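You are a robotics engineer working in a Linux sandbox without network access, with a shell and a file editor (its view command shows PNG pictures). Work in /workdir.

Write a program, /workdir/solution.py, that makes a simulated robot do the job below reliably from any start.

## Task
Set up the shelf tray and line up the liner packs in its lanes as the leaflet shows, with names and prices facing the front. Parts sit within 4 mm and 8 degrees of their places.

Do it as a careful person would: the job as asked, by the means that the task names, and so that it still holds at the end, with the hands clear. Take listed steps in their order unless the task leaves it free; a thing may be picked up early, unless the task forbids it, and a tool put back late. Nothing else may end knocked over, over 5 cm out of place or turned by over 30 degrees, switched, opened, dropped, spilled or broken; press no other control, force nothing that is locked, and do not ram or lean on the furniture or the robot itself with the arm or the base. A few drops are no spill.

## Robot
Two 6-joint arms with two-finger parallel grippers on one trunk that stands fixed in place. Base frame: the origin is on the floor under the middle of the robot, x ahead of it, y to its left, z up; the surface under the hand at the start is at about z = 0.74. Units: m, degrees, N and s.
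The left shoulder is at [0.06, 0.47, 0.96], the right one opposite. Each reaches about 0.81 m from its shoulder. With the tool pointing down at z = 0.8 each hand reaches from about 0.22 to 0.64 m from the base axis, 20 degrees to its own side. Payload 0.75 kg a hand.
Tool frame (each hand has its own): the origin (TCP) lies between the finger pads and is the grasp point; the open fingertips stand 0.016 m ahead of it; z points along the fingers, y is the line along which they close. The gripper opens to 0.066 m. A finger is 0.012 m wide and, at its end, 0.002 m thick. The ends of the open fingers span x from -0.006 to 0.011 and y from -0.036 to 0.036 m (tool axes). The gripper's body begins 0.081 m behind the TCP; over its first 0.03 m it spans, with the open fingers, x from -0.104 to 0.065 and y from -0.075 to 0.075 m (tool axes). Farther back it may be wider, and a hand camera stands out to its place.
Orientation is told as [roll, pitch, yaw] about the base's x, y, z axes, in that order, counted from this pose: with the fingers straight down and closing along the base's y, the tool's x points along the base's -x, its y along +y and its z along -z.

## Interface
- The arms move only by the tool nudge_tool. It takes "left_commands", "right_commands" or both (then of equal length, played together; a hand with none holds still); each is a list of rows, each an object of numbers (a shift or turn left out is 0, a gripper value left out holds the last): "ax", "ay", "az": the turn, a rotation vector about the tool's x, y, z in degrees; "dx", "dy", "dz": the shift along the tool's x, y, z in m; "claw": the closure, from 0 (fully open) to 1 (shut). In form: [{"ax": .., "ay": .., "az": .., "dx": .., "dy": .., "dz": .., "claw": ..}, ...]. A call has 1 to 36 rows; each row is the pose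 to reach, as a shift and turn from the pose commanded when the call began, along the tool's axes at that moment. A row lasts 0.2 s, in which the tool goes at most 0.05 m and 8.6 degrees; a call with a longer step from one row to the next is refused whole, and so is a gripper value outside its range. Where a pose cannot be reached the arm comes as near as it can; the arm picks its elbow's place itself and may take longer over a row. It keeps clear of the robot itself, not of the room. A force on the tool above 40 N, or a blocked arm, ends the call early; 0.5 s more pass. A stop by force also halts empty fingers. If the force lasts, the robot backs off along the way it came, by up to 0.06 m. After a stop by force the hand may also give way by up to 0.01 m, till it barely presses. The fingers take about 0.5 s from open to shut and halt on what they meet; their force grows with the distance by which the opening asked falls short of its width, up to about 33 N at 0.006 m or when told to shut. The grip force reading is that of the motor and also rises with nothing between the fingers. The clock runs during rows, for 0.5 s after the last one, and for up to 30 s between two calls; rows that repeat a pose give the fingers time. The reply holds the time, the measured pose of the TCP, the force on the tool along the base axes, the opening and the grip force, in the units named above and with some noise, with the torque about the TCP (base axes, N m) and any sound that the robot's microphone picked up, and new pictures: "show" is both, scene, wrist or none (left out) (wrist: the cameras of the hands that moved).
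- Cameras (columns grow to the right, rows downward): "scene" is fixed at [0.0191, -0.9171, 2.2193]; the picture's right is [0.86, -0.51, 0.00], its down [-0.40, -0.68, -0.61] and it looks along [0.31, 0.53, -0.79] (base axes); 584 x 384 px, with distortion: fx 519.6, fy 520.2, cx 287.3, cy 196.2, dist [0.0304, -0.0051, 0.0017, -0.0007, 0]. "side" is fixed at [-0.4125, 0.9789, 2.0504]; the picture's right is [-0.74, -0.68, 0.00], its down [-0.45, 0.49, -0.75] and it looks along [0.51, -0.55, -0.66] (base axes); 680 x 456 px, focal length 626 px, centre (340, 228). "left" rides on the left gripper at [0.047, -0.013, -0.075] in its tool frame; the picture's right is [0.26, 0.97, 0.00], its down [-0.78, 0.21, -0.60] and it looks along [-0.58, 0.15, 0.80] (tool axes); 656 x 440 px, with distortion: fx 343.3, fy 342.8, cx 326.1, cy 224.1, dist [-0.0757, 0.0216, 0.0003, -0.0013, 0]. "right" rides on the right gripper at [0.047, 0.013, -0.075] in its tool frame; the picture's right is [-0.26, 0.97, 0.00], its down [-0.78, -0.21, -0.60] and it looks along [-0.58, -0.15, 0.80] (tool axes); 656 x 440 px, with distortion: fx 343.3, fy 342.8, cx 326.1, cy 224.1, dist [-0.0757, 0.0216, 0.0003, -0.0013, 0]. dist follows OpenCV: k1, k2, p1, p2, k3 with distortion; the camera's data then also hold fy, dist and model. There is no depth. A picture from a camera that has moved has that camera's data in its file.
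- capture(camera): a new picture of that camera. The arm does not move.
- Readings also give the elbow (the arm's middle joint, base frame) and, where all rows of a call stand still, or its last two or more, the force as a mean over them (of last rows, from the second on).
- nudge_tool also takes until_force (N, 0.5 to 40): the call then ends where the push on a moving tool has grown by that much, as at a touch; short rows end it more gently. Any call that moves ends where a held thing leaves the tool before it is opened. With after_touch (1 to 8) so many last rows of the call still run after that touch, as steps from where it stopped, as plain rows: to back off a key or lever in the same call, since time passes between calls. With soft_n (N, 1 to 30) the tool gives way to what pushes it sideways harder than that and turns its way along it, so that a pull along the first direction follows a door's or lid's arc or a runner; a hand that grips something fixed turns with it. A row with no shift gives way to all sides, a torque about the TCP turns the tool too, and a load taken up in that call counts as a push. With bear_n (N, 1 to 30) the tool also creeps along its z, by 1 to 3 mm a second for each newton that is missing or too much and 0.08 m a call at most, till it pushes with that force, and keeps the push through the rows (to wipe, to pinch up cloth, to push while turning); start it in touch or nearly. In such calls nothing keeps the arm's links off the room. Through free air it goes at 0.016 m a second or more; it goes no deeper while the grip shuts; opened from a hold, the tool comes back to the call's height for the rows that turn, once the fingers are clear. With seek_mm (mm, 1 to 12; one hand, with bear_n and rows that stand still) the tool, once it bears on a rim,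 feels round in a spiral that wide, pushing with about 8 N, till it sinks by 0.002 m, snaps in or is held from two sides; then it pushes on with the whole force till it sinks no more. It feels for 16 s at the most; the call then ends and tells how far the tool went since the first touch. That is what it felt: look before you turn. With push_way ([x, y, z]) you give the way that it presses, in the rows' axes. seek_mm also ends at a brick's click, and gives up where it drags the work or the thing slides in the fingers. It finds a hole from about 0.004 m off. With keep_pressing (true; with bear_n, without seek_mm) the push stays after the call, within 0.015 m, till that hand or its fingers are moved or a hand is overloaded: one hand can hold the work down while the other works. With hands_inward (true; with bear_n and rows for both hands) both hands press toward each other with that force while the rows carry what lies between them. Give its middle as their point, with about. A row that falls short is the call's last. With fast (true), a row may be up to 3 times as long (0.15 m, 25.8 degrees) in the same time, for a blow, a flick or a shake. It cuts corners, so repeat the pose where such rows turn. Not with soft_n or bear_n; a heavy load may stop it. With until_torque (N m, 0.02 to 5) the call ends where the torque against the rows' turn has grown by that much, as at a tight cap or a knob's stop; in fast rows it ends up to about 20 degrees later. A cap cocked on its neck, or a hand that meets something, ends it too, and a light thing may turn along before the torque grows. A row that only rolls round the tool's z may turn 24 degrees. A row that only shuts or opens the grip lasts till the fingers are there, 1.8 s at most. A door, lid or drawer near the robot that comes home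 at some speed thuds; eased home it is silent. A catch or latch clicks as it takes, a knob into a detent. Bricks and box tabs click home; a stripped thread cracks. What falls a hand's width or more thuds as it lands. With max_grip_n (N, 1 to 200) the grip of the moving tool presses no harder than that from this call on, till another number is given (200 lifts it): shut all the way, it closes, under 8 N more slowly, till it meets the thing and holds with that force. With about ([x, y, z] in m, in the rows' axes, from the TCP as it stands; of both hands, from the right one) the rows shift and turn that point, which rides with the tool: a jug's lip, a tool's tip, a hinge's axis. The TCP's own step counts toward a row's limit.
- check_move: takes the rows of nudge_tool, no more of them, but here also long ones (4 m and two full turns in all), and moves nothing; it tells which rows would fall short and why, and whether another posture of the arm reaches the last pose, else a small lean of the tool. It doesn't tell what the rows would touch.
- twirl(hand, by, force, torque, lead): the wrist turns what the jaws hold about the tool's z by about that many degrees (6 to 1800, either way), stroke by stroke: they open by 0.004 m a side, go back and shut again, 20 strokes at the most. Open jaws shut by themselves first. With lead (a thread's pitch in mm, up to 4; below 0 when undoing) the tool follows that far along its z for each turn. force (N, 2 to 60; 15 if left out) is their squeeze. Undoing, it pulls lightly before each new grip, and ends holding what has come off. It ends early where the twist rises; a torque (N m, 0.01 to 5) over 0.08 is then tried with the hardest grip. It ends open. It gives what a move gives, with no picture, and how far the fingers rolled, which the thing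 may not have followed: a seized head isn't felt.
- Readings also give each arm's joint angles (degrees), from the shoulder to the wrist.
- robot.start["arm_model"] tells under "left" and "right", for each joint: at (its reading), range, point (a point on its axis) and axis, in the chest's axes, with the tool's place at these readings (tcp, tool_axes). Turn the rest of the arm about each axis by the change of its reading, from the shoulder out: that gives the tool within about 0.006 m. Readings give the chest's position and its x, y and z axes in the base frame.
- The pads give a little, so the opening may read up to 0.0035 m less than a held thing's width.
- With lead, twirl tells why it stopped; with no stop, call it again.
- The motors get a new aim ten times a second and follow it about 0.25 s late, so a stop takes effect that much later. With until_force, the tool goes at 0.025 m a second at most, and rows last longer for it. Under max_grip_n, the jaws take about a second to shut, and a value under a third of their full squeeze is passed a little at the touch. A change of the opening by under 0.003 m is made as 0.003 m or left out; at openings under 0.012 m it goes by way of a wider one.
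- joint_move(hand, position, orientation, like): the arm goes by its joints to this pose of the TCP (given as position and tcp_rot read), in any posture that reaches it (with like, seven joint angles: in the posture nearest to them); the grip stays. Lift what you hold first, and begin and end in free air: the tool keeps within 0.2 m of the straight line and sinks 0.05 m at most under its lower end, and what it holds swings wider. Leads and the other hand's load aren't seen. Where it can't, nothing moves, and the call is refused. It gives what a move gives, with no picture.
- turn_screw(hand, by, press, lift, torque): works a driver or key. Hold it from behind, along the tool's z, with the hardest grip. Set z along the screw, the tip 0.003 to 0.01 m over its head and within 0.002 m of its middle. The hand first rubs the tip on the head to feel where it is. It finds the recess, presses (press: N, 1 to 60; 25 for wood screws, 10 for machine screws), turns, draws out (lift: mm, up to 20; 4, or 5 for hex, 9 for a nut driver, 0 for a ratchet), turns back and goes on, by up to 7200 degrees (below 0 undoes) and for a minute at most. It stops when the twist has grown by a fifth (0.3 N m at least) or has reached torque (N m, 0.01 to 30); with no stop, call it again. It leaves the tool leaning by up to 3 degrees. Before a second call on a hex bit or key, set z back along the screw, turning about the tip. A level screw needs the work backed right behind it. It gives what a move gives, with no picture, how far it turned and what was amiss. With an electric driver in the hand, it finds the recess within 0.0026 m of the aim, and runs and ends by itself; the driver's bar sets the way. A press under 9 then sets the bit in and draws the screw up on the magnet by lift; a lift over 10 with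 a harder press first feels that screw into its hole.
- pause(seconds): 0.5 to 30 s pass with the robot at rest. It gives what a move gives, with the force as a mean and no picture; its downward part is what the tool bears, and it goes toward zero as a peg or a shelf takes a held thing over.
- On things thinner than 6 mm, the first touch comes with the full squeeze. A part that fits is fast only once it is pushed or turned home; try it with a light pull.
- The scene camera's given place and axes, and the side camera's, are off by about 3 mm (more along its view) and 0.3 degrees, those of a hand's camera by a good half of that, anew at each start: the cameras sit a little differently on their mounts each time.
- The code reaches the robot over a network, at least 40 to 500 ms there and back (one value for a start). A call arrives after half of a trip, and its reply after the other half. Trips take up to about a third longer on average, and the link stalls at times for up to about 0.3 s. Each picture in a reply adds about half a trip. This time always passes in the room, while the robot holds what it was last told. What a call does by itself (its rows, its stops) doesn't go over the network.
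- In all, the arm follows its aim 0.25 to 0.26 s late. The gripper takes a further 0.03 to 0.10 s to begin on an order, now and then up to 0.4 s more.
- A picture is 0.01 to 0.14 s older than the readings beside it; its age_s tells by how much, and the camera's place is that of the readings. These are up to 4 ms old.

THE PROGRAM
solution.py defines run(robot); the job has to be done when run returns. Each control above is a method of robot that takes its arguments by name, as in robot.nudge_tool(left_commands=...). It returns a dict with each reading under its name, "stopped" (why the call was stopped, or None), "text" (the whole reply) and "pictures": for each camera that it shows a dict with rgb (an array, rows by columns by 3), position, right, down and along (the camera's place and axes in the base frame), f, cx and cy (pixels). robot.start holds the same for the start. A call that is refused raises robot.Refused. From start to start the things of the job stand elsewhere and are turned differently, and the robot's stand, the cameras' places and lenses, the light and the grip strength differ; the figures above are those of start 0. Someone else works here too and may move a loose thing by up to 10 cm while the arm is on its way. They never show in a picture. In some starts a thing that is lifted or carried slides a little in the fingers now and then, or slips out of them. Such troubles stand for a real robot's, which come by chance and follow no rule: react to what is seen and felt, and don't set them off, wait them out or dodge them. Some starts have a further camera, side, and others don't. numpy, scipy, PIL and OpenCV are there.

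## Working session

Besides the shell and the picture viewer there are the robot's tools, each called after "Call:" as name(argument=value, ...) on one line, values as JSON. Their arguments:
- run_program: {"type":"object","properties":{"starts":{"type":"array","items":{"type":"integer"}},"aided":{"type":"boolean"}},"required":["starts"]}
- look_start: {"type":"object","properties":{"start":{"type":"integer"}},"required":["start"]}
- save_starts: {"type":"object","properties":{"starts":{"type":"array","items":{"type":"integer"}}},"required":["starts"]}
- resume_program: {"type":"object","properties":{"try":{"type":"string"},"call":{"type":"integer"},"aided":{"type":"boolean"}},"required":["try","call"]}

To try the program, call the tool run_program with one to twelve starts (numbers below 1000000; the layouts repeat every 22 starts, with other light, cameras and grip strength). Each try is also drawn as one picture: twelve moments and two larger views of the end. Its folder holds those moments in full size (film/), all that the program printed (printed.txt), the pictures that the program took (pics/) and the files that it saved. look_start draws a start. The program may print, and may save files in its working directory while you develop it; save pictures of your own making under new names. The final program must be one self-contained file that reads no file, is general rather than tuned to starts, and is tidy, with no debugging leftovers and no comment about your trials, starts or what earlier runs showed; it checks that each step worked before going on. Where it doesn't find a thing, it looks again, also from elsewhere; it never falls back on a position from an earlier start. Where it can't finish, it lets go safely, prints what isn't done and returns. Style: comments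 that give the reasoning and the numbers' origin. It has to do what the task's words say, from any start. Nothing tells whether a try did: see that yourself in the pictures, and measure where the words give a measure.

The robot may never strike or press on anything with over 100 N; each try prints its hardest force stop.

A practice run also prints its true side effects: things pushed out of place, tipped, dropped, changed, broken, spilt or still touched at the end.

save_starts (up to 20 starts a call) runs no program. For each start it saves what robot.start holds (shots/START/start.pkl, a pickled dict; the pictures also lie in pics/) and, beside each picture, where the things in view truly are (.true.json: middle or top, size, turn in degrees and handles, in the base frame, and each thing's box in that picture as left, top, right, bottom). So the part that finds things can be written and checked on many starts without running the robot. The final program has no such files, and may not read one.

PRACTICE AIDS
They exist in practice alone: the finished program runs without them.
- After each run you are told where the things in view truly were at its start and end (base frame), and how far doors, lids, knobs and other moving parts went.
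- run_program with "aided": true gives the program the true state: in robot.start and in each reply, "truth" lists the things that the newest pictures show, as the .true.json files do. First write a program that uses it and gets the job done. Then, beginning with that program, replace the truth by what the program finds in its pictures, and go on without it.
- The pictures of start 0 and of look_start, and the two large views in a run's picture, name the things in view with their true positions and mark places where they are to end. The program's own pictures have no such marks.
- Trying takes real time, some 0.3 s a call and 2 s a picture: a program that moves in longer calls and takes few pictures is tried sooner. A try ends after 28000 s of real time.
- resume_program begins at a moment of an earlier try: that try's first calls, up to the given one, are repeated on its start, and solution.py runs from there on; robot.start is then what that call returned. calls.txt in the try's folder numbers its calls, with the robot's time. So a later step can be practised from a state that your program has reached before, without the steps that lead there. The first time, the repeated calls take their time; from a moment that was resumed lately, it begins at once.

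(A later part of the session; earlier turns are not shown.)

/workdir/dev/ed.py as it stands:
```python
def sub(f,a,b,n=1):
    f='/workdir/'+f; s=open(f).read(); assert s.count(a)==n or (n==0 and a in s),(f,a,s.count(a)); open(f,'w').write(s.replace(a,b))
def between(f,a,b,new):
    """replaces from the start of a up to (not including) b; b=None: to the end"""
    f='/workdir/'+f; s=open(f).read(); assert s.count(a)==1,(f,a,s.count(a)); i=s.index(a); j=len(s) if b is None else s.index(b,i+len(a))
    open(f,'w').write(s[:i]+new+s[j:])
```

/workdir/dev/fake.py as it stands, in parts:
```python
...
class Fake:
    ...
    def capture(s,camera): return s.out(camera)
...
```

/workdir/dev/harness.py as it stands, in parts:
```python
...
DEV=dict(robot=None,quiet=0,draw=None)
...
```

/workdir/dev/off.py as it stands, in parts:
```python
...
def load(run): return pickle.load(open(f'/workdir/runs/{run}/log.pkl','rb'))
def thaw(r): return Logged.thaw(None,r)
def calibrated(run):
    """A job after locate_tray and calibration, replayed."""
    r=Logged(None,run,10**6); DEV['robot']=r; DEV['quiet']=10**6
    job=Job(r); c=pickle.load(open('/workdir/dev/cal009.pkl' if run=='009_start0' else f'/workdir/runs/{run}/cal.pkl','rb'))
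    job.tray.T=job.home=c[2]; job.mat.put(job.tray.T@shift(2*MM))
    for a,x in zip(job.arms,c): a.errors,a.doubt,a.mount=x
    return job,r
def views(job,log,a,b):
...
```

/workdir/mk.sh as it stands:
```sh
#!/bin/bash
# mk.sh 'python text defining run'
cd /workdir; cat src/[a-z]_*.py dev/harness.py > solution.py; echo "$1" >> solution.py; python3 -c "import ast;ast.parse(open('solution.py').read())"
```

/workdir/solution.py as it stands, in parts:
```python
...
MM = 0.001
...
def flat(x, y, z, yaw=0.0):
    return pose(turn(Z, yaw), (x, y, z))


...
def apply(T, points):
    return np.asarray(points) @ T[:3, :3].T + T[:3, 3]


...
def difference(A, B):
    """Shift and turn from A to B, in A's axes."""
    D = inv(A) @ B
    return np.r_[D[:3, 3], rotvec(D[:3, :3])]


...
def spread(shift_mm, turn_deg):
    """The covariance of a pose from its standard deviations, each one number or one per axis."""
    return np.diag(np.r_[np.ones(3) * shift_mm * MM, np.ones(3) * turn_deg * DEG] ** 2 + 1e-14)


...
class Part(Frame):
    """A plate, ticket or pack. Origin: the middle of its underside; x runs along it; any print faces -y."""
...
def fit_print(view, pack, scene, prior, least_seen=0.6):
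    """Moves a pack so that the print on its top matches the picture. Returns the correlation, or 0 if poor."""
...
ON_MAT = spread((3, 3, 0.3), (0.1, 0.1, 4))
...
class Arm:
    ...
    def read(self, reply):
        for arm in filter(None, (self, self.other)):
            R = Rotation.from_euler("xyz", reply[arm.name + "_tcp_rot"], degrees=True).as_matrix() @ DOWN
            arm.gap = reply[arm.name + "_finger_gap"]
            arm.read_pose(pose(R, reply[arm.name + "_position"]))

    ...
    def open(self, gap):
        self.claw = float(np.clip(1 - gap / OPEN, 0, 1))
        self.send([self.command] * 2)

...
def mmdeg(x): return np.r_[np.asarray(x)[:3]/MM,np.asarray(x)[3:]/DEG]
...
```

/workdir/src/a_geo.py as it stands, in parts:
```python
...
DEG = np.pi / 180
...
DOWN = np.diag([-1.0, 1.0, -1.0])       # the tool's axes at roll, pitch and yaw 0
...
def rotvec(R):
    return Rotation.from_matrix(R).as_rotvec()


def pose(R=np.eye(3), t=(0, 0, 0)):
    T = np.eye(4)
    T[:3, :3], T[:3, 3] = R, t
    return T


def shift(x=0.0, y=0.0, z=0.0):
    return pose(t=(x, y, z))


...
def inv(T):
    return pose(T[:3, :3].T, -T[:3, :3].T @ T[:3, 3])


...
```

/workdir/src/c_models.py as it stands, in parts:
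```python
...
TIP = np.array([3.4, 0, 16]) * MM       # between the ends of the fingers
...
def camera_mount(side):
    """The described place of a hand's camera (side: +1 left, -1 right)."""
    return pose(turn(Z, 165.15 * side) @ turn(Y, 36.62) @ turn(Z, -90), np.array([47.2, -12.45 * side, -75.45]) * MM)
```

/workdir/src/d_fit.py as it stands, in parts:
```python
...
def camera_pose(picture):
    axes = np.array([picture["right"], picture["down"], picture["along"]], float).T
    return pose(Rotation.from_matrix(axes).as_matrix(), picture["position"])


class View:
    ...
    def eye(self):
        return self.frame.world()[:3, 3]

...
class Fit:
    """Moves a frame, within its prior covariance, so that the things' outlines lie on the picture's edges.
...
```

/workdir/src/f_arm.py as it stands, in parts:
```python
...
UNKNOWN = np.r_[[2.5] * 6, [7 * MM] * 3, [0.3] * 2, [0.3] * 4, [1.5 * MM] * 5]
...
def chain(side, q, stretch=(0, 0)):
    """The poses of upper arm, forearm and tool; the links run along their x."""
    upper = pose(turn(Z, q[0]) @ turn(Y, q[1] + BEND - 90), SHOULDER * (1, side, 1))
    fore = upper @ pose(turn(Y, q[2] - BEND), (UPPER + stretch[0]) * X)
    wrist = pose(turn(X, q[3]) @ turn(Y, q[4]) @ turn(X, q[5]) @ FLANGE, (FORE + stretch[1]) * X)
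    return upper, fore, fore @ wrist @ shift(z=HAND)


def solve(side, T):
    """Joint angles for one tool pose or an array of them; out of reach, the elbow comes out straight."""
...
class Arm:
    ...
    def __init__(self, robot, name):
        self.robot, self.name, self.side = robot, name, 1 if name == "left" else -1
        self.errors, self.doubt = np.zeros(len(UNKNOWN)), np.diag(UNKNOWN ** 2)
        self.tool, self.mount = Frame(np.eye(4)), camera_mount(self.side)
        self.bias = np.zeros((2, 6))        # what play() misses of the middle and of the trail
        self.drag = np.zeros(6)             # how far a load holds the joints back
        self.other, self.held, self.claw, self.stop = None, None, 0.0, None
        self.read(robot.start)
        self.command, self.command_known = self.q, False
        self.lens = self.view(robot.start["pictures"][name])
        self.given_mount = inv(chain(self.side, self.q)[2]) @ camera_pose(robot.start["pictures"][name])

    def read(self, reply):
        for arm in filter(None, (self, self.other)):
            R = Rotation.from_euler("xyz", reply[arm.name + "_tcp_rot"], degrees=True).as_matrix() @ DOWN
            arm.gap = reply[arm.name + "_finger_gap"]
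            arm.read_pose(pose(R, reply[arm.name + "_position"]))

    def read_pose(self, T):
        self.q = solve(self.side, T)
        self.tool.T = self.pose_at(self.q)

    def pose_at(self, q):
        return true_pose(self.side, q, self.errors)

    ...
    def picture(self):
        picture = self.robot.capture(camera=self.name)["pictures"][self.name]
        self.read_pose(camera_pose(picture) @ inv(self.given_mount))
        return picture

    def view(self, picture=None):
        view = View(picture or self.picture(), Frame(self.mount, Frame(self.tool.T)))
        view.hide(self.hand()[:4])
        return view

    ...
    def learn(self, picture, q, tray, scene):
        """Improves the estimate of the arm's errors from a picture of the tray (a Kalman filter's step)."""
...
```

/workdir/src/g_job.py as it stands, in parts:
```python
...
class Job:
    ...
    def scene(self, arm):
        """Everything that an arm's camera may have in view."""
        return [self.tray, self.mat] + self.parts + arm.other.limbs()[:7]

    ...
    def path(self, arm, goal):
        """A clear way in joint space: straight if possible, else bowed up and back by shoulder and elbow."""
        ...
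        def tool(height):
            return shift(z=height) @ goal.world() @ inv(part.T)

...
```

```bash
cd /workdir && cat > dev/t42.py <<'E'
exec(open('/workdir/dev/off.py').read())
job,r=calibrated('015_start0'); log=load('018_start0')
for k,arm,view in views(job,log,286,400):
  if k in (290,319,348):
    for prior in (ON_MAT,ON_MAT*4,spread((2,2,4),(.1,.1,2))):
        p=Part('plain pack',flat(.544,.326,.749,-90)); T0=p.T; m=fit_print(view,p,[],prior)
        print(k,mmdeg(difference(T0,p.T)),apply(p.T,49*MM*Z)/MM,round(m,2))
d=pickle.load(open('runs/016_start0/states/285.pkl','rb'))
for kind,T,a,b in d['parts']: print(kind,T[:3,3]/MM,T[:3,2].round(3)*57.3)
E
python3 dev/t42.py | cut -c1-200; grep -n "def tr" -A12 runs/018_start0/solution.py | tail -14
```

```text
290 [ 0.3 -0.6  0.3  0.1 -0.1  0.1] [543.3 325.8 798.3] 0.82
290 [-0.2 -0.7  1.3 -0.   0.3  0.1] [543.3 325.9 799.3] 0.82
290 [-0.  -0.7  2.2  0.  -0.   0.1] [543.3 326.1 800.2] 0.81
319 [-0.5 -2.4  0.5 -0.   0.   0.6] [541.7 326.5 798.5] 0.81
319 [-0.5 -2.4  1.  -0.1 -0.1  0.6] [541.7 326.6 799. ] 0.81
319 [-0.9 -2.3  2.9 -0.   0.1  0.5] [541.7 326.9 800.9] 0.8
348 [-1.2 -2.5 -0.3  0.   0.1  0.9] [541.5 327.2 797.7] 0.85
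348 [-1.3 -2.5 -0.5 -0.   0.2  0.9] [541.5 327.1 797.5] 0.85
348 [-1.2 -2.4 -0.3  0.1  0.1  0.9] [541.5 327.1 797.7] 0.85
plain pack [543.9 326.1 748.7] [-0.  -0.1 57.3]
rose pack [649.6 325.5 748.4] [-0.2  0.  57.3]
rose pack [437.2 219.9 747.9] [ 0.  -0.  57.3]
plain pack [631.6 429.3 748.1] [-0.   0.1 57.3]
rose pack [542.6 219.1 747.3] [ 0.1 -0.3 57.3]
plain pack [424.6 335.  748. ] [ 0.   0.  57.3]
rose pack [544.9 432.3 747.9] [-0.  -0.1 57.3]
plain pack [649.3 220.5 747.8] [-0.  -0.1 57.3]
divider [428.5 145.1 755. ] [-0.2  0.  57.3]
divider [428.7 -32.1 754.8] [ 0.1 -3.6 57.2]
divider [429.1  56.3 754.9] [ 0.   1.5 57.3]
back plate [558.3  56.7 755.1] [ 1.8  0.  57.3]
fence [ 578.6 -313.6  748. ] [-0.   0.3 57.3]
rose ticket [ 407.8 -144.9  748. ] [ 0.2 -0.  57.3]
plain ticket [ 407.9 -255.5  748. ] [-0.  -0.  57.3]
--
1639:    def tr():
1640-        v=arm.view(); c=apply(part.world(),part.height/2*Z); t=min((t for t in r.last["truth"] if "pack" in t["name"]),key=lambda t:np.linalg.norm(t["centre"]-c))
1641-        d=(t["centre"]-apply(arm.tool.T,TIP))/MM-(9,-6,0); tl=t["tilt"]
1642-        return f"g{arm.gap/MM:.1f} {d} t{tl} |"
1643-    for z,tilt,F in ((49,18,15),(49,18,5),(49,0,15),(49,18,33),(45,18,15),(45,18,5),(41,18,15),(41,18,5),(49,18,15)):
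1644-        G=grip((0,0,z*MM),tilt)
1645-        if arm.strain(part.world()@G)>3: G=grip((0,0,z*MM),tilt,0,180)
1646-        if arm.strain(part.world()@G)>9: print("no reach",z,tilt); continue
1647-        job.travel(arm,arm.joints(shift(z=LIFT)@part.world()@G)); job.measure(arm.view(),arm,part,ON_MAT*4)
1648-        T=part.world()@G; arm.settle(T,TIP[None],.6*MM,pace=8*MM); s=f"z{z} tilt{tilt} F{F} miss {arm.miss(T,TIP)/MM}\n    "
1649-        arm.shut(F); s+=tr()
1650-        arm.line(shift(z=.02)@T,learn=False); s+=tr()
1651-        for k in range(3):
```

```bash
cd /workdir && cat > dev/t43.py <<'E'
exec(open('/workdir/dev/off.py').read())
job,r=calibrated('015_start0'); arm=job.arms[0]
for run,a,b in (('018_start0',286,302),('016_start0',286,302)):
  log=load(run)
  for k in range(a,b):
    n,kw,r=log[k]
    if 'left_position' in r:
        arm.read(r); print(k,n,len(kw.get('left_commands',[])),'tip',apply(arm.tool.T,TIP)/MM,r['left_position'],r['left_tcp_rot'])
    if n=='capture':
        p=thaw(r)['pictures']['left']; arm.read_pose(camera_pose(p)@inv(arm.given_mount)); print(k,n,'   tip',apply(arm.tool.T,TIP)/MM)
E
python3 dev/t43.py | cut -c1-200
```

```text
286 nudge_tool 0 tip [ 400.   161.3 1020.1] [0.4155, 0.1631, 1.0251] [-38.2, 13.7, -17.1]
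287 nudge_tool 0 tip [ 400.   161.3 1020.1] [0.4155, 0.1631, 1.0251] [-38.2, 13.7, -17.1]
288 nudge_tool 2 tip [ 400.   161.3 1020.1] [0.4155, 0.1631, 1.0251] [-38.2, 13.7, -17.1]
289 nudge_tool 20 tip [544.3 325.6 882.7] [0.5541, 0.3131, 0.8974] [1.5, 20.2, -88.6]
290 capture    tip [543.4 328.5 883.1]
291 nudge_tool 15 tip [542.6 325.5 798.9] [0.5529, 0.3126, 0.8137] [1.1, 20.3, -89.0]
292 nudge_tool 5 tip [544.7 325.  801. ] [0.5548, 0.3121, 0.8158] [1.7, 20.1, -89.3]
293 nudge_tool 5 tip [542.3 327.3 799.8] [0.5527, 0.3143, 0.8146] [0.9, 20.5, -89.2]
294 nudge_tool 5 tip [543.8 324.7 799.8] [0.554, 0.3118, 0.8146] [1.4, 20.2, -89.4]
295 nudge_tool 5 tip [544.1 325.1 800.1] [0.5543, 0.3122, 0.8149] [1.5, 20.2, -89.4]
296 nudge_tool 4 tip [544.  325.2 800.3] [0.5542, 0.3123, 0.8151] [1.3, 20.1, -89.4]
297 capture    tip [543.4 328.1 800.8]
298 nudge_tool 6 tip [542.7 326.3 818.9] [0.5529, 0.3134, 0.8337] [1.2, 20.4, -89.1]
299 capture    tip [541.8 329.2 819.3]
300 nudge_tool 9 tip [542.7 324.8 883.7] [0.5525, 0.3123, 0.8984] [1.3, 20.2, -88.6]
301 nudge_tool 9 tip [542.8 327.2 819.4] [0.5531, 0.3143, 0.8342] [1.0, 20.5, -89.2]
286 nudge_tool 0 tip [ 400.2  161.5 1020. ] [0.4157, 0.1633, 1.025] [-38.2, 13.7, -17.1]
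287 nudge_tool 0 tip [ 400.2  161.5 1020. ] [0.4157, 0.1633, 1.025] [-38.2, 13.7, -17.1]
288 nudge_tool 23 tip [543.3 326.9 879.6] [0.5535, 0.3281, 0.8898] [0.6, 15.6, 91.1]
289 capture    tip [546.5 327.5 880. ]
290 nudge_tool 6 tip [543.4 326.  883.4] [0.5536, 0.3273, 0.8935] [0.4, 15.8, 90.4]
291 nudge_tool 2 tip [543.6 326.  883.8] [0.5538, 0.3273, 0.8939] [0.3, 15.8, 90.3]
292 nudge_tool 8 tip [543.7 324.1 827.2] [0.5535, 0.325, 0.8375] [0.6, 16.2, 90.4]
293 nudge_tool 5 tip [543.3 326.8 826.1] [0.5532, 0.3276, 0.8365] [0.6, 15.7, 90.4]
294 nudge_tool 5 tip [545.3 325.4 826.5] [0.555, 0.3262, 0.8369] [0.0, 16.1, 90.4]
295 nudge_tool 5 tip [543.5 325.6 825.5] [0.5533, 0.3265, 0.8359] [0.6, 16.0, 90.6]
296 nudge_tool 8 tip [543.9 324.9 797.7] [0.5536, 0.3255, 0.8082] [0.5, 16.2, 90.1]
297 nudge_tool 5 tip [543.6 326.1 797.7] [0.5533, 0.3267, 0.8082] [0.4, 16.0, 89.9]
298 nudge_tool 4 tip [543.1 325.9 798.2] [0.5528, 0.3265, 0.8087] [0.6, 16.2, 90.3]
299 nudge_tool 8 tip [544.7 326.6 818.6] [0.5544, 0.3273, 0.829] [0.3, 15.9, 90.5]
300 nudge_tool 9 tip [543.3 326.  883.1] [0.5535, 0.3273, 0.8932] [0.6, 15.9, 90.6]
301 capture    tip [546.3 326.6 883.5]
```

```bash
cd /workdir && cat > dev/t44.py <<'E'
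exec(open('/workdir/dev/off.py').read())
job,r=calibrated('015_start0')
log=load('018_start0'); last={}
for k,(n,kw,r) in enumerate(log[:320]):
    for h in('left','right'):
        if h+'_position' in r: last[h]=pose(Rotation.from_euler("xyz", r[h + "_tcp_rot"], degrees=True).as_matrix() @ DOWN,r[h+'_position'])
    for h,p in r['pictures'].items():
        if h in last and (k<30 or k>240 or k%5==0):
            arm=job.arms[h=='right']; M=inv(last[h])@camera_pose(p); print(k,h,mmdeg(difference(arm.given_mount,M)), 'in tool',(M[:3,3]-arm.given_mount[:3,3])/MM, [x for x in r if x not in('pictures','text','truth')][:3])
E
python3 dev/t44.py | cut -c1-200
```

```text
0 right [-0.  0. -0.  0.  0. -0.] in tool [ 0.  0. -0.] ['stopped', 'time', 'left_position']
0 left [ 0.  0.  0. -0. -0. -0.] in tool [0. 0. 0.] ['stopped', 'time', 'left_position']
5 left [ 0.3 -0.5  0.5  0.1  0.  -0. ] in tool [0.2 0.3 0.7] ['stopped', 'taken']
8 left [-3.2 -2.4 -1.3 -0.  -0.  -0.1] in tool [ 1.8 -3.8  0.4] ['stopped', 'taken']
10 left [-3.2 -3.6 -1.3 -0.1 -0.2 -0.1] in tool [ 2.7 -4.   1.1] ['stopped', 'taken']
13 left [-2.5 -2.2 -2.8  0.3 -0.1  0.1] in tool [ 2.7 -3.3 -1. ] ['stopped', 'taken']
17 left [-3.6 -2.5 -0.8  0.   0.1 -0.2] in tool [ 1.5 -4.1  0.8] ['stopped', 'taken']
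20 left [-1.1  0.6 -1.5  0.   0.  -0. ] in tool [ 0.1 -1.2 -1.6] ['stopped', 'taken']
22 left [ 0.4 -0.1 -0.2 -0.   0.1  0.2] in tool [ 0.3  0.4 -0.1] ['stopped', 'taken']
24 left [-2.   0.6 -1.3  0.  -0.  -0.1] in tool [-0.2 -2.  -1.4] ['stopped', 'taken']
27 right [ 1.6  0.6 -0.2 -0.  -0.   0. ] in tool [-0.7  1.5 -0.5] ['stopped', 'taken']
29 right [ 1.5  0.1  0.2 -0.1 -0.1 -0. ] in tool [-0.6  1.4  0.1] ['stopped', 'taken']
45 left [-1.2 -3.7 -1.4 -0.1 -0.  -0. ] in tool [ 3.3 -2.2  1. ] ['stopped', 'taken']
55 right [ 1.   0.2  0.2 -0.   0.  -0. ] in tool [-0.6  0.9  0. ] ['stopped', 'taken']
60 left [ 0.2  0.2 -1.3  0.1 -0.  -0. ] in tool [ 0.6  0.1 -1.2] ['stopped', 'taken']
75 right [ 0.2  0.  -0.2  0.  -0.1 -0.1] in tool [ 0.1  0.2 -0.1] ['stopped', 'taken']
120 left [-3.1 -0.4 -2.2  0.   0.  -0. ] in tool [ 0.8 -3.4 -1.5] ['stopped', 'taken']
170 right [ 1.2 -0.5 -0.3 -0.1  0.   0. ] in tool [0.2 1.3 0.1] ['stopped', 'taken']
230 right [ 0.1  0.5 -0.5  0.  -0.  -0. ] in tool [-0.1  0.  -0.7] ['stopped', 'taken']
241 right [ 0.3  0.7 -0.   0.1 -0.  -0. ] in tool [-0.6  0.1 -0.4] ['stopped', 'taken']
255 left [-1.3  0.7 -1.6 -0.  -0.  -0. ] in tool [-0.  -1.4 -1.7] ['stopped', 'taken']
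262 left [-1.4  0.9 -1.5  0.   0.1 -0. ] in tool [-0.2 -1.4 -1.7] ['stopped', 'taken']
266 right [ 1.1  0.4  0.6 -0.  -0.  -0. ] in tool [-0.9  0.9  0.2] ['stopped', 'taken']
279 left [-0.4  0.5 -1.4  0.   0.  -0.1] in tool [ 0.4 -0.5 -1.4] ['stopped', 'taken']
285 left [-0.5  0.1 -1.6  0.   0.  -0. ] in tool [ 0.7 -0.7 -1.3] ['stopped', 'taken']
290 left [-0.  -2.6 -1.3  0.1 -0.  -0.1] in tool [ 2.8 -0.7  0.5] ['stopped', 'taken']
297 left [ 0.3 -2.7 -1.4  0.  -0.  -0.1] in tool [ 2.9 -0.5  0.5] ['stopped', 'taken']
299 left [-0.  -2.8 -1.3 -0.  -0.  -0.1] in tool [ 2.9 -0.8  0.6] ['stopped', 'taken']
304 left [ 0.1 -2.6 -1.4 -0.  -0.  -0.1] in tool [ 2.9 -0.6  0.4] ['stopped', 'taken']
309 left [-0.4 -2.8 -1.1  0.  -0.   0. ] in tool [ 2.7 -1.1  0.7] ['stopped', 'taken']
314 left [ 0.2 -2.7 -1.2  0.1 -0.  -0. ] in tool [ 2.8 -0.6  0.6] ['stopped', 'taken']
319 left [ 0.2 -2.8 -1.1  0.  -0.1 -0. ] in tool [ 2.9 -0.6  0.8] ['stopped', 'taken']
```

```bash
cd /workdir && cat > dev/t45.py <<'E'
exec(open('/workdir/dev/off.py').read())
np.set_printoptions(precision=3)
import glob
for run in ('018_start0',)+tuple(sorted(os.path.basename(os.path.dirname(f)) for f in glob.glob('/workdir/runs/*/log.pkl') if 'start0' not in f)):
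  log=load(run); last={}; D={'left':[],'right':[]}
  for k,(n,kw,r) in enumerate(log):
    for h in('left','right'):
        if h+'_position' in r: last[h]=pose(Rotation.from_euler("xyz", r[h + "_tcp_rot"], degrees=True).as_matrix() @ DOWN,r[h+'_position'])
    for h,p in r['pictures'].items():
        if h in last: D[h].append((last[h],camera_pose(p)))
  for h,d in D.items():
    if len(d)<6: continue
    A=np.concatenate([np.c_[np.eye(3),T[:3,:3]] for T,C in d]); y=np.concatenate([C[:3,3]-T[:3,3] for T,C in d])
    x=np.linalg.lstsq(A,y,rcond=None)[0]; print(run,h,len(d),'b',x[:3]/MM,'m',x[3:]/MM,'res',(A@x-y).reshape(-1,3).std(0)/MM)
    M0=camera_mount(1 if h=='left' else -1)
    y=np.concatenate([rotvec(C[:3,:3]@(T@M0)[:3,:3].T) for T,C in d]); x=np.linalg.lstsq(A,y,rcond=None)[0]; print('    rot b',x[:3]/DEG,'m',x[3:]/DEG,'res',(A@x-y).reshape(-1,3).std(0)/DEG)
print({k:v for k,v in log[290][2]['pictures'].get('left',{}).items() if k!='rgb'} if len(log)>290 else '')
log=load('018_start0'); print({k:v for k,v in log[290][2]['pictures']['left'].items() if k!='rgb'}); print({k:v for k,v in log[289][2].items() if k not in('pictures','truth')})
E
python3 dev/t45.py | cut -c1-1500
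```

```text
018_start0 left 80 b [1.259 1.819 0.198] m [ 47.091 -12.492 -75.325] res [0.168 0.142 0.174]
    rot b [0.01  0.046 0.051] m [-0.016 -0.011  0.044] res [0.054 0.052 0.038]
018_start0 right 31 b [-0.119 -0.586 -0.528] m [ 47.173  12.527 -75.442] res [0.172 0.123 0.263]
    rot b [0.006 0.03  0.05 ] m [-0.002 -0.019  0.006] res [0.028 0.034 0.031]Traceback (most recent call last):
  File "/workdir/dev/t45.py", line 6, in <module>
    for k,(n,kw,r) in enumerate(log):
          ^^^^^^^^
ValueError: too many values to unpack (expected 3)
```

```bash
cd /workdir && grep -n calibrated runs/*/printed.txt | cut -c1-220; cat > /tmp/e.py <<'E'
exec(open('/workdir/dev/ed.py').read())
f='src/f_arm.py'
sub(f,'''        self.given_mount = inv(chain(self.side, self.q)[2]) @ camera_pose(robot.start["pictures"][name])
''','')
sub(f,'''            arm.read_pose(pose(R, reply[arm.name + "_position"]))

    def read_pose(self, T):
        self.q = solve(self.side, T)
        self.tool.T = self.pose_at(self.q)
''','''            arm.q = solve(arm.side, pose(R, reply[arm.name + "_position"]))
            arm.tool.T = arm.pose_at(arm.q)
''')
sub(f,'''        picture = self.robot.capture(camera=self.name)["pictures"][self.name]
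        self.read_pose(camera_pose(picture) @ inv(self.given_mount))
        return picture
''','''        return self.robot.capture(camera=self.name)["pictures"][self.name]
''')
sub(f,'''    def view(self, picture=None):
''','''    def view(self, picture=None):
        """The camera's place comes from the tool's, since the one given with a picture is some millimetres off."""
''')
sub('dev/off.py','''            arm.read_pose(camera_pose(p)@inv(arm.given_mount))
''','')
E
python3 /tmp/e.py; ./mk.sh ''; head -20 dev/vz.py; cat > dev/t46.py <<'E'
exec(open('/workdir/dev/off.py').read())
run='015_start0'; job,r=calibrated(run); log=load(run)
old=[(a.errors,a.doubt,a.mount) for a in job.arms]
for a in job.arms: a.errors,a.doubt=np.zeros(len(UNKNOWN)),np.diag(UNKNOWN**2)
DEV.update(quiet=0,fits=1)
for k,(n,kw,r) in enumerate(log[:76]):
    for arm in job.arms:
        if arm.name+'_position' in r: arm.read(r)
    if n=='capture' and kw['camera'] in('left','right') and k<45:
        arm=job.arms[kw['camera']=='right']; print(k,arm.name,end=''); arm.learn(thaw(r)['pictures'][arm.name],arm.q,job.tray,job.scene(arm))
for a,o in zip(job.arms,old): print(a.errors[:6],a.errors[6:9]/MM,a.errors[9:15],a.errors[15:]/MM,'\n',o[0][:6],o[0][6:9]/MM,o[0][9:15],o[0][15:]/MM)
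pickle.dump([(a.errors,a.doubt,a.mount) for a in job.arms]+[job.home],open('/tmp/cal_new.pkl','wb'))
E
python3 dev/t46.py | cut -c1-200
```

```text
runs/009_start0/printed.txt:12:[24] calibrated left [ 0.7 -0.5  0.1 -2.3 -0.5  1.9] [-11.3   6.3   0.7] mount [ 2.6 -1.4 -3.1  0.1  0.  -0. ]
runs/009_start0/printed.txt:22:[43] calibrated right [ 0.7 -0.5  0.4 -2.4 -2.  -3. ] [-15.3   8.4   1. ] mount [ 2.2 -0.9  0.9  0.1 -0.   0. ]
runs/013_start0/printed.txt:2:[24] calibrated left [ 0.8 -0.4  0.2 -2.3 -0.5  2. ] [-11.7   6.4   1.3] mount [ 2.6 -1.4 -3.1  0.1  0.  -0. ]
runs/013_start0/printed.txt:3:[43] calibrated right [ 0.7 -0.6  0.3 -2.4 -2.  -3. ] [-15.2   8.5   0.4] mount [ 2.2 -0.9  0.9  0.1 -0.   0. ]
runs/014_start0/printed.txt:1:[43] calibrated right [ 0.7 -0.6  0.3 -2.4 -2.  -3. ] [-15.2   8.5   0.4] mount [ 2.2 -0.9  0.9  0.1 -0.   0. ]
runs/015_start0/printed.txt:1:[43] calibrated right [ 0.7 -0.6  0.3 -2.4 -2.  -3. ] [-15.2   8.5   0.4] mount [ 2.2 -0.9  0.9  0.1 -0.   0. ]
import sys,pickle,time,glob,json,os
sys.path[:0]=['/workdir','/workdir/dev']
from mont import mont
for _f in sorted(glob.glob('/workdir/src/[a-z]_*.py')): exec(compile(open(_f).read(),_f,'exec'),globals())
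np.set_printoptions(precision=2,suppress=True,linewidth=220)
def draw(view,outl=None,s=1,extra=(),wire=()):
    im=cv2.resize((255*(np.clip(view.rgb[...,::-1],0,255)/255.)**0.7).astype('uint8'),None,fx=s,fy=s,interpolation=cv2.INTER_CUBIC)
    im[cv2.resize((~view.free).astype('uint8'),None,fx=s,fy=s,interpolation=cv2.INTER_NEAREST)>0,0]=120
    for o in (outl if isinstance(outl,list) else [outl]):
      if o is not None and len(o.thing):
        m=o.misfit() if hasattr(o,'edge') else None
        for i,p in enumerate(view.project(o.points())):
            c=(0,255,255) if m is None else ((0,255,0) if abs(m[i])<1.2 and o.clarity[i]>0.3 else (0,0,255))
            cv2.circle(im,tuple(np.round((p*s+(s-1)/2)*16).astype(int)),14,c,-1,cv2.LINE_AA,4)
    for P in list(extra)+[apply(t.world(),t.shape.samples) for t in wire]:
        for p in view.project(P):
            if abs(p).max()<2000: cv2.circle(im,tuple(np.round((p*s+(s-1)/2)*16).astype(int)),14,(0,255,255),-1,cv2.LINE_AA,4)
    return im
def mmdeg(x): return np.r_[np.asarray(x)[:3]/MM,np.asarray(x)[3:]/DEG]
5 left[0]     fit tray ok 0.96 n=455 moved [11.9  5.1 -3.5  1.2  1.5  0.3] sd [0.2 0.4 0.2 0.1 0.1 0. ]
8 left[0]     fit tray ok 0.96 n=325 moved [-0.4 -4.2  0.2  0.2 -0.   0. ] sd [0.7 0.6 0.3 0.1 0.1 0.1]
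10 left[0]     fit tray ok 0.92 n=406 moved [ 1.1  0.2 -1.2  0.2 -0.  -0.1] sd [0.5 0.5 0.2 0.1 0.1 0.1]
13 left[0]     fit tray ok 0.87 n=264 moved [ 2.6 -2.7 -2.  -0.   0.2  0.4] sd [0.5 0.4 0.3 0.1 0.1 0.1]
17 left[0]     fit tray ok 0.94 n=396 moved [-0.3  0.4  0.5  0.1  0.  -0. ] sd [0.3 0.3 0.1 0.1 0.1 0.1]
20 left[0]     fit tray ok 0.95 n=246 moved [ 1.7  1.6  0.9  0.1  0.2 -0.1] sd [0.4 0.5 0.3 0.1 0.1 0.1]
22 left[0]     fit tray ok 0.88 n=325 moved [-2.3 -0.2 -1.2  0.1 -0.4  0.1] sd [0.2 0.3 0.3 0.1 0.1 0. ]
24 left[0]     fit tray ok 0.89 n=312 moved [-0.2  0.2  0.8 -0.1  0.1 -0.1] sd [0.2 0.3 0.1 0.1 0.1 0.1]
27 right[0]     fit tray ok 0.87 n=356 moved [ -6.7 -20.2 -18.    2.8   1.5  -4.9] sd [0.6 0.7 0.2 0.1 0.1 0.1]
29 right[0]     fit tray ok 0.93 n=361 moved [ 3.4  3.  -2.  -0.1  1.3  0.3] sd [0.7 0.5 0.3 0.1 0.1 0.1]
31 right[0]     fit tray ok 0.95 n=391 moved [-0.  -0.2  0.1  0.   0.1  0. ] sd [0.3 0.3 0.1 0.1 0.1 0.1]
34 right[0]     fit tray ok 0.94 n=332 moved [ 0.5  0.6  0.   0.  -0.5  0.2] sd [0.4 0.4 0.3 0.1 0.1 0.1]
37 right[0]     fit tray ok 0.87 n=312 moved [ 0.4  0.2 -0.2 -0.1 -0.1  0.1] sd [0.3 0.4 0.2 0.1 0.1 0.1]
39 right[0]     fit tray ok 0.96 n=215 moved [-0.2 -0.3 -0.4  0.  -0.1 -0. ] sd [0.4 0.3 0.2 0.1 0.1 0. ]
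41 right[0]     fit tray ok 0.90 n=198 moved [-0.6  0.   0.   0.  -0.  -0. ] sd [0.3 0.4 0.3 0.1 0.1 0.1]
43 right[0]     fit tray ok 0.92 n=216 moved [-0.1  0.7  0.9 -0.  -0.  -0. ] sd [0.3 0.2 0.2 0.1 0.1 0. ]
[ 0.9 -0.6  0.5 -2.4 -0.5  2.1] [-10.8   7.1   0.8] [0.1 0.1 0.  0.  0.1 0. ] [ 0.3  1.   0.6  0.1 -0.4] 
 [ 0.8 -0.4  0.2 -2.3 -0.5  2. ] [-11.7   6.4   1.3] [-0.1 -0.1  0.   0.   0.1 -0. ] [ 0.4  1.7 -0.9  1.6 -1. ]
[ 0.8 -0.6  0.3 -2.4 -2.  -3.1] [-16.6   6.7   1.5] [-0.3  0.   0.  -0.   0.1  0. ] [ 0.1  0.9 -0.   0.3  0.7] 
 [ 0.7 -0.6  0.3 -2.4 -2.  -3. ] [-15.2   8.5   0.4] [-0.3 -0.   0.   0.   0.1 -0. ] [-0.   0.7  0.2 -0.6  0.2]
```

```bash
cd /workdir && cat > dev/t47.py <<'E'
exec(open('/workdir/dev/off.py').read())
run='015_start0'; log=load(run)
for variant in ('read','pic'):
  job,r=calibrated(run)
  for a in job.arms: a.errors,a.doubt=np.zeros(len(UNKNOWN)),np.diag(UNKNOWN**2); a.given=inv(chain(a.side,a.q)[2])@camera_pose(r.start['pictures'][a.name])
  S=[]
  for k,(n,kw,r) in enumerate(log[:76]):
    for arm in job.arms:
        if arm.name+'_position' in r: arm.read(r)
    if n=='capture' and kw['camera'] in('left','right'):
        arm=job.arms[kw['camera']=='right']; p=thaw(r)['pictures'][arm.name]
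        q=arm.q if variant=='read' else solve(arm.side,camera_pose(p)@inv(arm.given)); S.append((k,arm,p,q))
  for k,arm,p,q in S:
    if k<45: arm.learn(p,q,job.tray,[job.tray,job.mat])
  print(variant)
  for k,arm,p,q in S:
    arm.tool.T=arm.pose_at(q); v=arm.view(p); T0=job.tray.T
    f=Fit(v,[job.tray],[job.tray,job.mat],job.tray,spread((2,2,2),(.3,.3,.5)),least=.6)
    if f.good and f.count>80: print('  ',k,arm.name,f.count,round(f.share,2),mmdeg(f.moved),'q',q.round())
    job.tray.T=T0
E
python3 dev/t47.py | cut -c1-200
```

```text
read
   5 left 450 0.96 [-0.7  0.6 -0.9 -0.1  0.1  0. ] q [-59.  28.  78.  20.  65. -52.]
   8 left 323 0.95 [ 0.4 -0.3 -0.6 -0.1 -0.1 -0.1] q [-46.  36.  54.  19.  67. 144.]
   10 left 407 0.94 [ 0.9 -0.2  0.4  0.1 -0.2  0.1] q [-54.  12. 110.  69.  36.  62.]
   13 left 269 0.87 [-1.  -0.3 -0.1  0.   0.   0.1] q [ -12.   28.   93.  -68.   45. -134.]
   17 left 395 0.95 [-0.2  0.5 -0.5  0.   0.1 -0.1] q [-56.  35.  78.  53.  50. 109.]
   20 left 250 0.95 [ 0.5  0.2 -0.   0.1 -0.1  0. ] q [-14.  42.  59. -52.  88. -25.]
   22 left 323 0.86 [-0.6 -0.2 -0.7  0.   0.1  0.1] q [-46.  12. 105.  -3.  36. -34.]
   24 left 313 0.89 [ 0.1  0.3  0.1  0.  -0.1  0.1] q [-23.  45.  60. -48.  70. -60.]
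   27 right 347 0.87 [-0.3  0.1 -0.2 -0.  -0.   0. ] q [ 69.  36.  75. -66.  58. -79.]
   29 right 358 0.92 [ 0.3 -0.6  0.2  0.   0.1 -0. ] q [  52.   34.   63.  -25.   49. -128.]
   31 right 389 0.95 [-0.2 -0.4 -0.2 -0.1  0.1 -0. ] q [  55.   42.   65.  -39.   39. -124.]
   34 right 329 0.93 [-0.3  0.1 -0.3  0.1  0.1  0.1] q [19. 48. 63. 67. 78. 11.]
   37 right 328 0.88 [-0.2  0.  -0.4 -0.1 -0.   0.1] q [  72.   47.   56.  -64.   68. -102.]
   39 right 225 0.96 [ 0.1 -0.1 -0.9 -0.  -0.1 -0.1] q [  37.   41.   52.    7.   58. -133.]
   41 right 197 0.9 [-0.  -0.4  0.2  0.  -0.  -0.1] q [ 65.  27.  94. -67.  49. -24.]
   43 right 218 0.9 [-0.3 -0.   0.4 -0.  -0.1 -0.1] q [  41.   49.   49.    5.   52. -129.]
   45 left 85 0.9 [-0.4 -0.6 -0.3 -0.  -0.1 -0. ] q [-32.  29.  77.  34.  73.  91.]
   47 right 115 0.96 [-0.1 -1.   0.4  0.1 -0.1  0.1] q [  35.   24.   85.  -24.   48. -142.]
   53 left 97 0.73 [-0.1  0.1  0.3 -0.   0.1 -0.1] q [-26.   3. 115.  30.  39. 150.]
   55 right 99 0.92 [ 0.3 -0.3  0.9 -0.   0.1  0. ] q [  38.   13.  101.  -27.   50. -137.]
   57 left 90 0.98 [-0.6 -0.6  0.3 -0.   0.   0. ] q [-28.  27.  82.  23.  44. 154.]
   60 left 167 0.72 [-0.4 -0.  -0.6  0.3 -0.1  0. ] q [  2.  29.  73. -25.  92.  25.]
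   63 right 185 0.89 [ 0.4 -0.8 -0.6  0.   0.1  0. ] q [  7.  31.  69.  32.  90. -14.]
   66 left 121 0.79 [ 0.7 -0.6 -0.1  0.1 -0.2  0.1] q [  18.   25.   92.  -59.   58. -104.]
   69 right 132 0.96 [ 0.7 -0.5 -1.1  0.1 -0.2  0.1] q [ -6.  21.  97.  66.  49. 110.]
   72 left 133 0.78 [-0.5 -0.4 -1.9  0.2  0.   0.1] q [ -6.  -6. 118. -15.  63.   9.]
   75 right 137 0.83 [0.1 0.5 0.8 0.1 0.1 0.1] q [ 20.  -1. 112.  18.  62.   8.]
pic
   5 left 458 0.96 [-0.1 -0.  -0.2  0.   0.1  0.1] q [-59.  28.  78.  20.  65. -52.]
   8 left 322 0.95 [ 0.1 -0.  -0.2 -0.1 -0.1 -0. ] q [-45.  35.  54.  19.  67. 144.]
   10 left 400 0.91 [ 0.4  0.1  0.6  0.  -0.1  0.1] q [-53.  12. 110.  69.  36.  63.]
   13 left 263 0.87 [ 0.3 -0.3 -0.1 -0.  -0.1  0.1] q [ -11.   28.   93.  -68.   45. -134.]
   17 left 395 0.94 [-0.1  0.   0.3 -0.1 -0.  -0. ] q [-56.  35.  79.  53.  50. 109.]
   20 left 244 0.95 [ 0.  -0.  -0.   0.   0.1 -0. ] q [-14.  42.  59. -52.  88. -25.]
   22 left 314 0.85 [-0.   0.1  0.1  0.2  0.1  0. ] q [-46.  12. 105.  -2.  36. -34.]
   24 left 311 0.89 [ 0.   0.   0.  -0.   0.1 -0. ] q [-23.  45.  60. -47.  70. -61.]
   27 right 349 0.87 [-0.2 -0.1 -0.1 -0.  -0.1 -0. ] q [ 69.  36.  76. -66.  58. -79.]
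   29 right 362 0.93 [ 0.  -0.4 -0.   0.   0.1  0. ] q [  52.   34.   64.  -25.   48. -128.]
   31 right 388 0.95 [ 0.2 -0.1  0.4 -0.   0.1  0. ] q [  55.   42.   66.  -39.   39. -124.]
   34 right 333 0.94 [-0.2 -0.1 -0.2  0.1  0.   0.1] q [19. 48. 63. 67. 79. 11.]
   37 right 318 0.88 [ 0.   0.  -0.4 -0.1 -0.   0.1] q [  72.   47.   56.  -64.   68. -102.]
   39 right 230 0.98 [-0.2 -0.  -0.3 -0.  -0.1 -0.1] q [  37.   40.   52.    7.   58. -133.]
   41 right 199 0.92 [-0.2 -0.1 -0.1  0.   0.  -0. ] q [ 65.  27.  95. -67.  49. -24.]
   43 right 239 0.98 [-0.1 -0.4  0.2  0.2 -0.2 -0.2] q [  41.   48.   50.    5.   52. -129.]
   45 left 82 0.89 [-0.1 -1.3  0.3  0.  -0.  -0. ] q [-32.  29.  77.  34.  73.  91.]
   47 right 113 0.96 [-0.5 -0.4  0.4  0.1 -0.1  0.1] q [  35.   24.   85.  -24.   48. -142.]
   53 left 94 0.73 [ 0.5 -1.2  1.5  0.   0.1 -0.1] q [-26.   3. 115.  29.  39. 151.]
   55 right 101 0.94 [ 0.1 -0.3  0.6 -0.   0.   0. ] q [  38.   13.  101.  -27.   50. -138.]
   57 left 88 0.98 [-0.3 -0.8  0.8 -0.  -0.  -0. ] q [-28.  27.  82.  23.  44. 155.]
   60 left 160 0.73 [-0.2 -0.6  0.5  0.1  0.1 -0. ] q [  2.  29.  73. -25.  92.  25.]
   63 right 185 0.91 [-0.2 -0.7 -0.8 -0.   0.2  0. ] q [  7.  31.  69.  32.  90. -14.]
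   66 left 116 0.79 [ 0.1 -0.8  1.3 -0.1 -0.   0. ] q [  18.   26.   91.  -58.   59. -104.]
   69 right 131 0.96 [-0.6  0.3 -0.5  0.1 -0.1  0. ] q [ -7.  21.  97.  66.  50. 110.]
   72 left 133 0.76 [ 0.7 -0.9  0.1  0.1  0.  -0. ] q [ -6.  -6. 118. -15.  63.   9.]
   75 right 142 0.86 [-0.4 -0.  -1.2 -0.1  0.1  0. ] q [ 20.  -1. 112.  18.  62.   9.]
```

```bash
cd /workdir && cat > dev/t48.py <<'E'
exec(open('/workdir/dev/off.py').read())
np.set_printoptions(precision=2)
log=load('018_start0'); last={}; b={}; D={'left':[],'right':[]}
for k,(n,kw,r) in enumerate(log):
    for h in('left','right'):
        if h+'_position' in r: last[h]=pose(Rotation.from_euler("xyz", r[h + "_tcp_rot"], degrees=True).as_matrix() @ DOWN,r[h+'_position'])
    for h,p in r['pictures'].items():
        if h in last:
            s=1 if h=='left' else -1; T=camera_pose(p)@inv(camera_mount(s))
            if h not in b: b[h]=T[:3,3]-last[h][:3,3]; print(h,b[h]/MM,rotvec(T[:3,:3]@last[h][:3,:3].T)/DEG, p.keys())
            dq=solve(s,shift(*-b[h])@T)-solve(s,last[h]); D[h].append(dq)
            if abs(dq).max()>.17: print(k,h,dq,p.get('age_s'),log[k-1][0],len(log[k-1][1].get(h+'_commands',[])))
for h in D: print(h,np.mean(D[h],0),np.std(D[h],0))
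for s in range(20):
    st=pickle.load(open(f'shots/{sorted(map(int,os.listdir("shots")))[s]}/start.pkl','rb')); o=[]
    for h,sd in(('left',1),('right',-1)):
        T=pose(Rotation.from_euler("xyz", st[h + "_tcp_rot"], degrees=True).as_matrix() @ DOWN,st[h+'_position']); C=camera_pose(st['pictures'][h])@inv(camera_mount(sd))
        o+=[(C[:3,3]-T[:3,3])/MM,rotvec(C[:3,:3]@T[:3,:3].T)/DEG]
    print(*o)
E
python3 dev/t48.py | cut -c1-200
```

```text
right [-0.05 -0.67 -0.38] [ 0.02 -0.02  0.02] dict_keys(['position', 'right', 'down', 'along', 'f', 'cx', 'cy', 'fy', 'dist', 'model', 'age_s', 'rgb'])
left [1.27 1.85 0.1 ] [ 0.02 -0.02 -0.01] dict_keys(['position', 'right', 'down', 'along', 'f', 'cx', 'cy', 'fy', 'dist', 'model', 'age_s', 'rgb'])
10 left [ 0.09 -0.01 -0.02 -0.51 -0.01  0.48] 0.047 nudge_tool 22
13 left [-0.04 -0.03  0.06 -0.17 -0.26  0.31] 0.019 nudge_tool 36
17 left [-0.01 -0.04  0.07  0.03 -0.03 -0.25] 0.036 nudge_tool 9
22 left [-0.05  0.04 -0.05  0.35  0.12 -0.23] 0.041 nudge_tool 16
31 right [-0.04  0.02 -0.08  0.17 -0.02 -0.21] 0.039 nudge_tool 8
43 right [-0.02  0.02  0.21  0.11 -0.18 -0.12] 0.032 nudge_tool 27
53 left [ 0.03 -0.02  0.03 -0.21 -0.05  0.09] 0.032 nudge_tool 16
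63 right [ 0.04  0.06 -0.15 -0.03  0.18  0.09] 0.037 nudge_tool 6
189 left [-0.06  0.04 -0.08  0.12 -0.03 -0.2 ] 0.039 nudge_tool 0
309 left [-0.05 -0.08  0.19  0.01 -0.1  -0.05] 0.033 pause 0
384 left [-0.01  0.1  -0.18 -0.05  0.18  0.01] 0.015 pause 0
399 left [-0.02 -0.07  0.18  0.02 -0.07 -0.04] 0.047 nudge_tool 6
465 left [-0.03 -0.08  0.18  0.04 -0.07 -0.02] 0.033 pause 0
480 left [-0.01  0.09 -0.19  0.01  0.19 -0.02] 0.032 nudge_tool 6
left [-0.01  0.02 -0.03 -0.02  0.04  0.  ] [0.02 0.05 0.08 0.09 0.07 0.09]
right [ 0.01  0.01  0.01  0.03 -0.   -0.02] [0.02 0.04 0.07 0.07 0.08 0.07]
[1.27 1.85 0.1 ] [ 0.02 -0.02 -0.01] [-0.05 -0.67 -0.38] [ 0.02 -0.02  0.02]
[-1.43 -1.59  0.1 ] [-0.12 -0.01  0.06] [ 0.41  0.52 -0.4 ] [-0.02  0.01  0.07]
[-1.95 -0.54  0.08] [-0.01  0.09  0.03] [ 0.74  0.46 -0.76] [-0.01  0.12  0.1 ]
[-2.07 -0.34  0.43] [-0.03  0.05  0.01] [ 0.5   0.18 -0.4 ] [-0.04  0.    0.01]
[-0.52  1.41  0.  ] [-0.07  0.   -0.08] [ 0.33 -0.31 -0.39] [-0.06 -0.01 -0.04]
[ 0.09 -1.41 -0.3 ] [ 0.07 -0.04  0.1 ] [-0.2   0.51 -0.31] [ 0.06 -0.06  0.06]
[2.   1.34 0.09] [ 0.04 -0.01 -0.05] [-0.39 -0.25 -0.33] [ 0.05  0.02 -0.01]
[-0.96 -1.76  0.07] [ 0.01  0.01 -0.06] [ 0.12  0.62 -0.52] [-0.07 -0.02  0.01]
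[ 0.16 -1.15  0.43] [-0.02 -0.12  0.04] [ 0.11  0.56 -0.36] [ 0.03 -0.15  0.15]
[0.33 1.99 0.02] [ 0.12 -0.04  0.09] [ 0.46 -0.47 -0.35] [ 0.07 -0.04  0.08]
[-0.94  1.9  -0.07] [ 0.07 -0.02 -0.09] [ 0.68 -0.02 -0.45] [ 0.07 -0.06 -0.1 ]
[ 0.47 -2.71  0.03] [-0.13 -0.07 -0.14] [-0.16  0.31 -0.57] [-0.08 -0.08 -0.09]
[-1.96  0.55  0.1 ] [-0.09  0.   -0.08] [ 0.96  0.01 -0.54] [-0.14 -0.   -0.02]
[ 1.58 -0.12 -0.17] [-0.08  0.    0.04] [-0.61 -0.16 -0.32] [-0.06 -0.01  0.04]
[-1.2  -0.32  0.22] [ 0.05 -0.04 -0.04] [ 0.5   0.33 -0.54] [-0.02  0.    0.02]
[ 0.96 -2.15  0.11] [-0.05 -0.16 -0.07] [-0.07  0.35 -0.54] [-0.01 -0.13 -0.01]
[-0.42  2.06  0.18] [-0.04 -0.01 -0.09] [ 0.6  -0.46 -0.58] [-0.05 -0.   -0.1 ]
[-0.35  1.   -0.08] [-0.08 -0.05 -0.09] [ 0.4  -0.42 -0.47] [-0.09  0.04 -0.02]
[ 0.26 -1.66 -0.01] [-0.05  0.05 -0.05] [-0.03  0.29 -0.24] [ 0.    0.04 -0.02]
[ 1.35 -1.66 -0.21] [-0.06 -0.06 -0.02] [-0.15  0.22 -0.34] [-0.02 -0.03  0.08]
```

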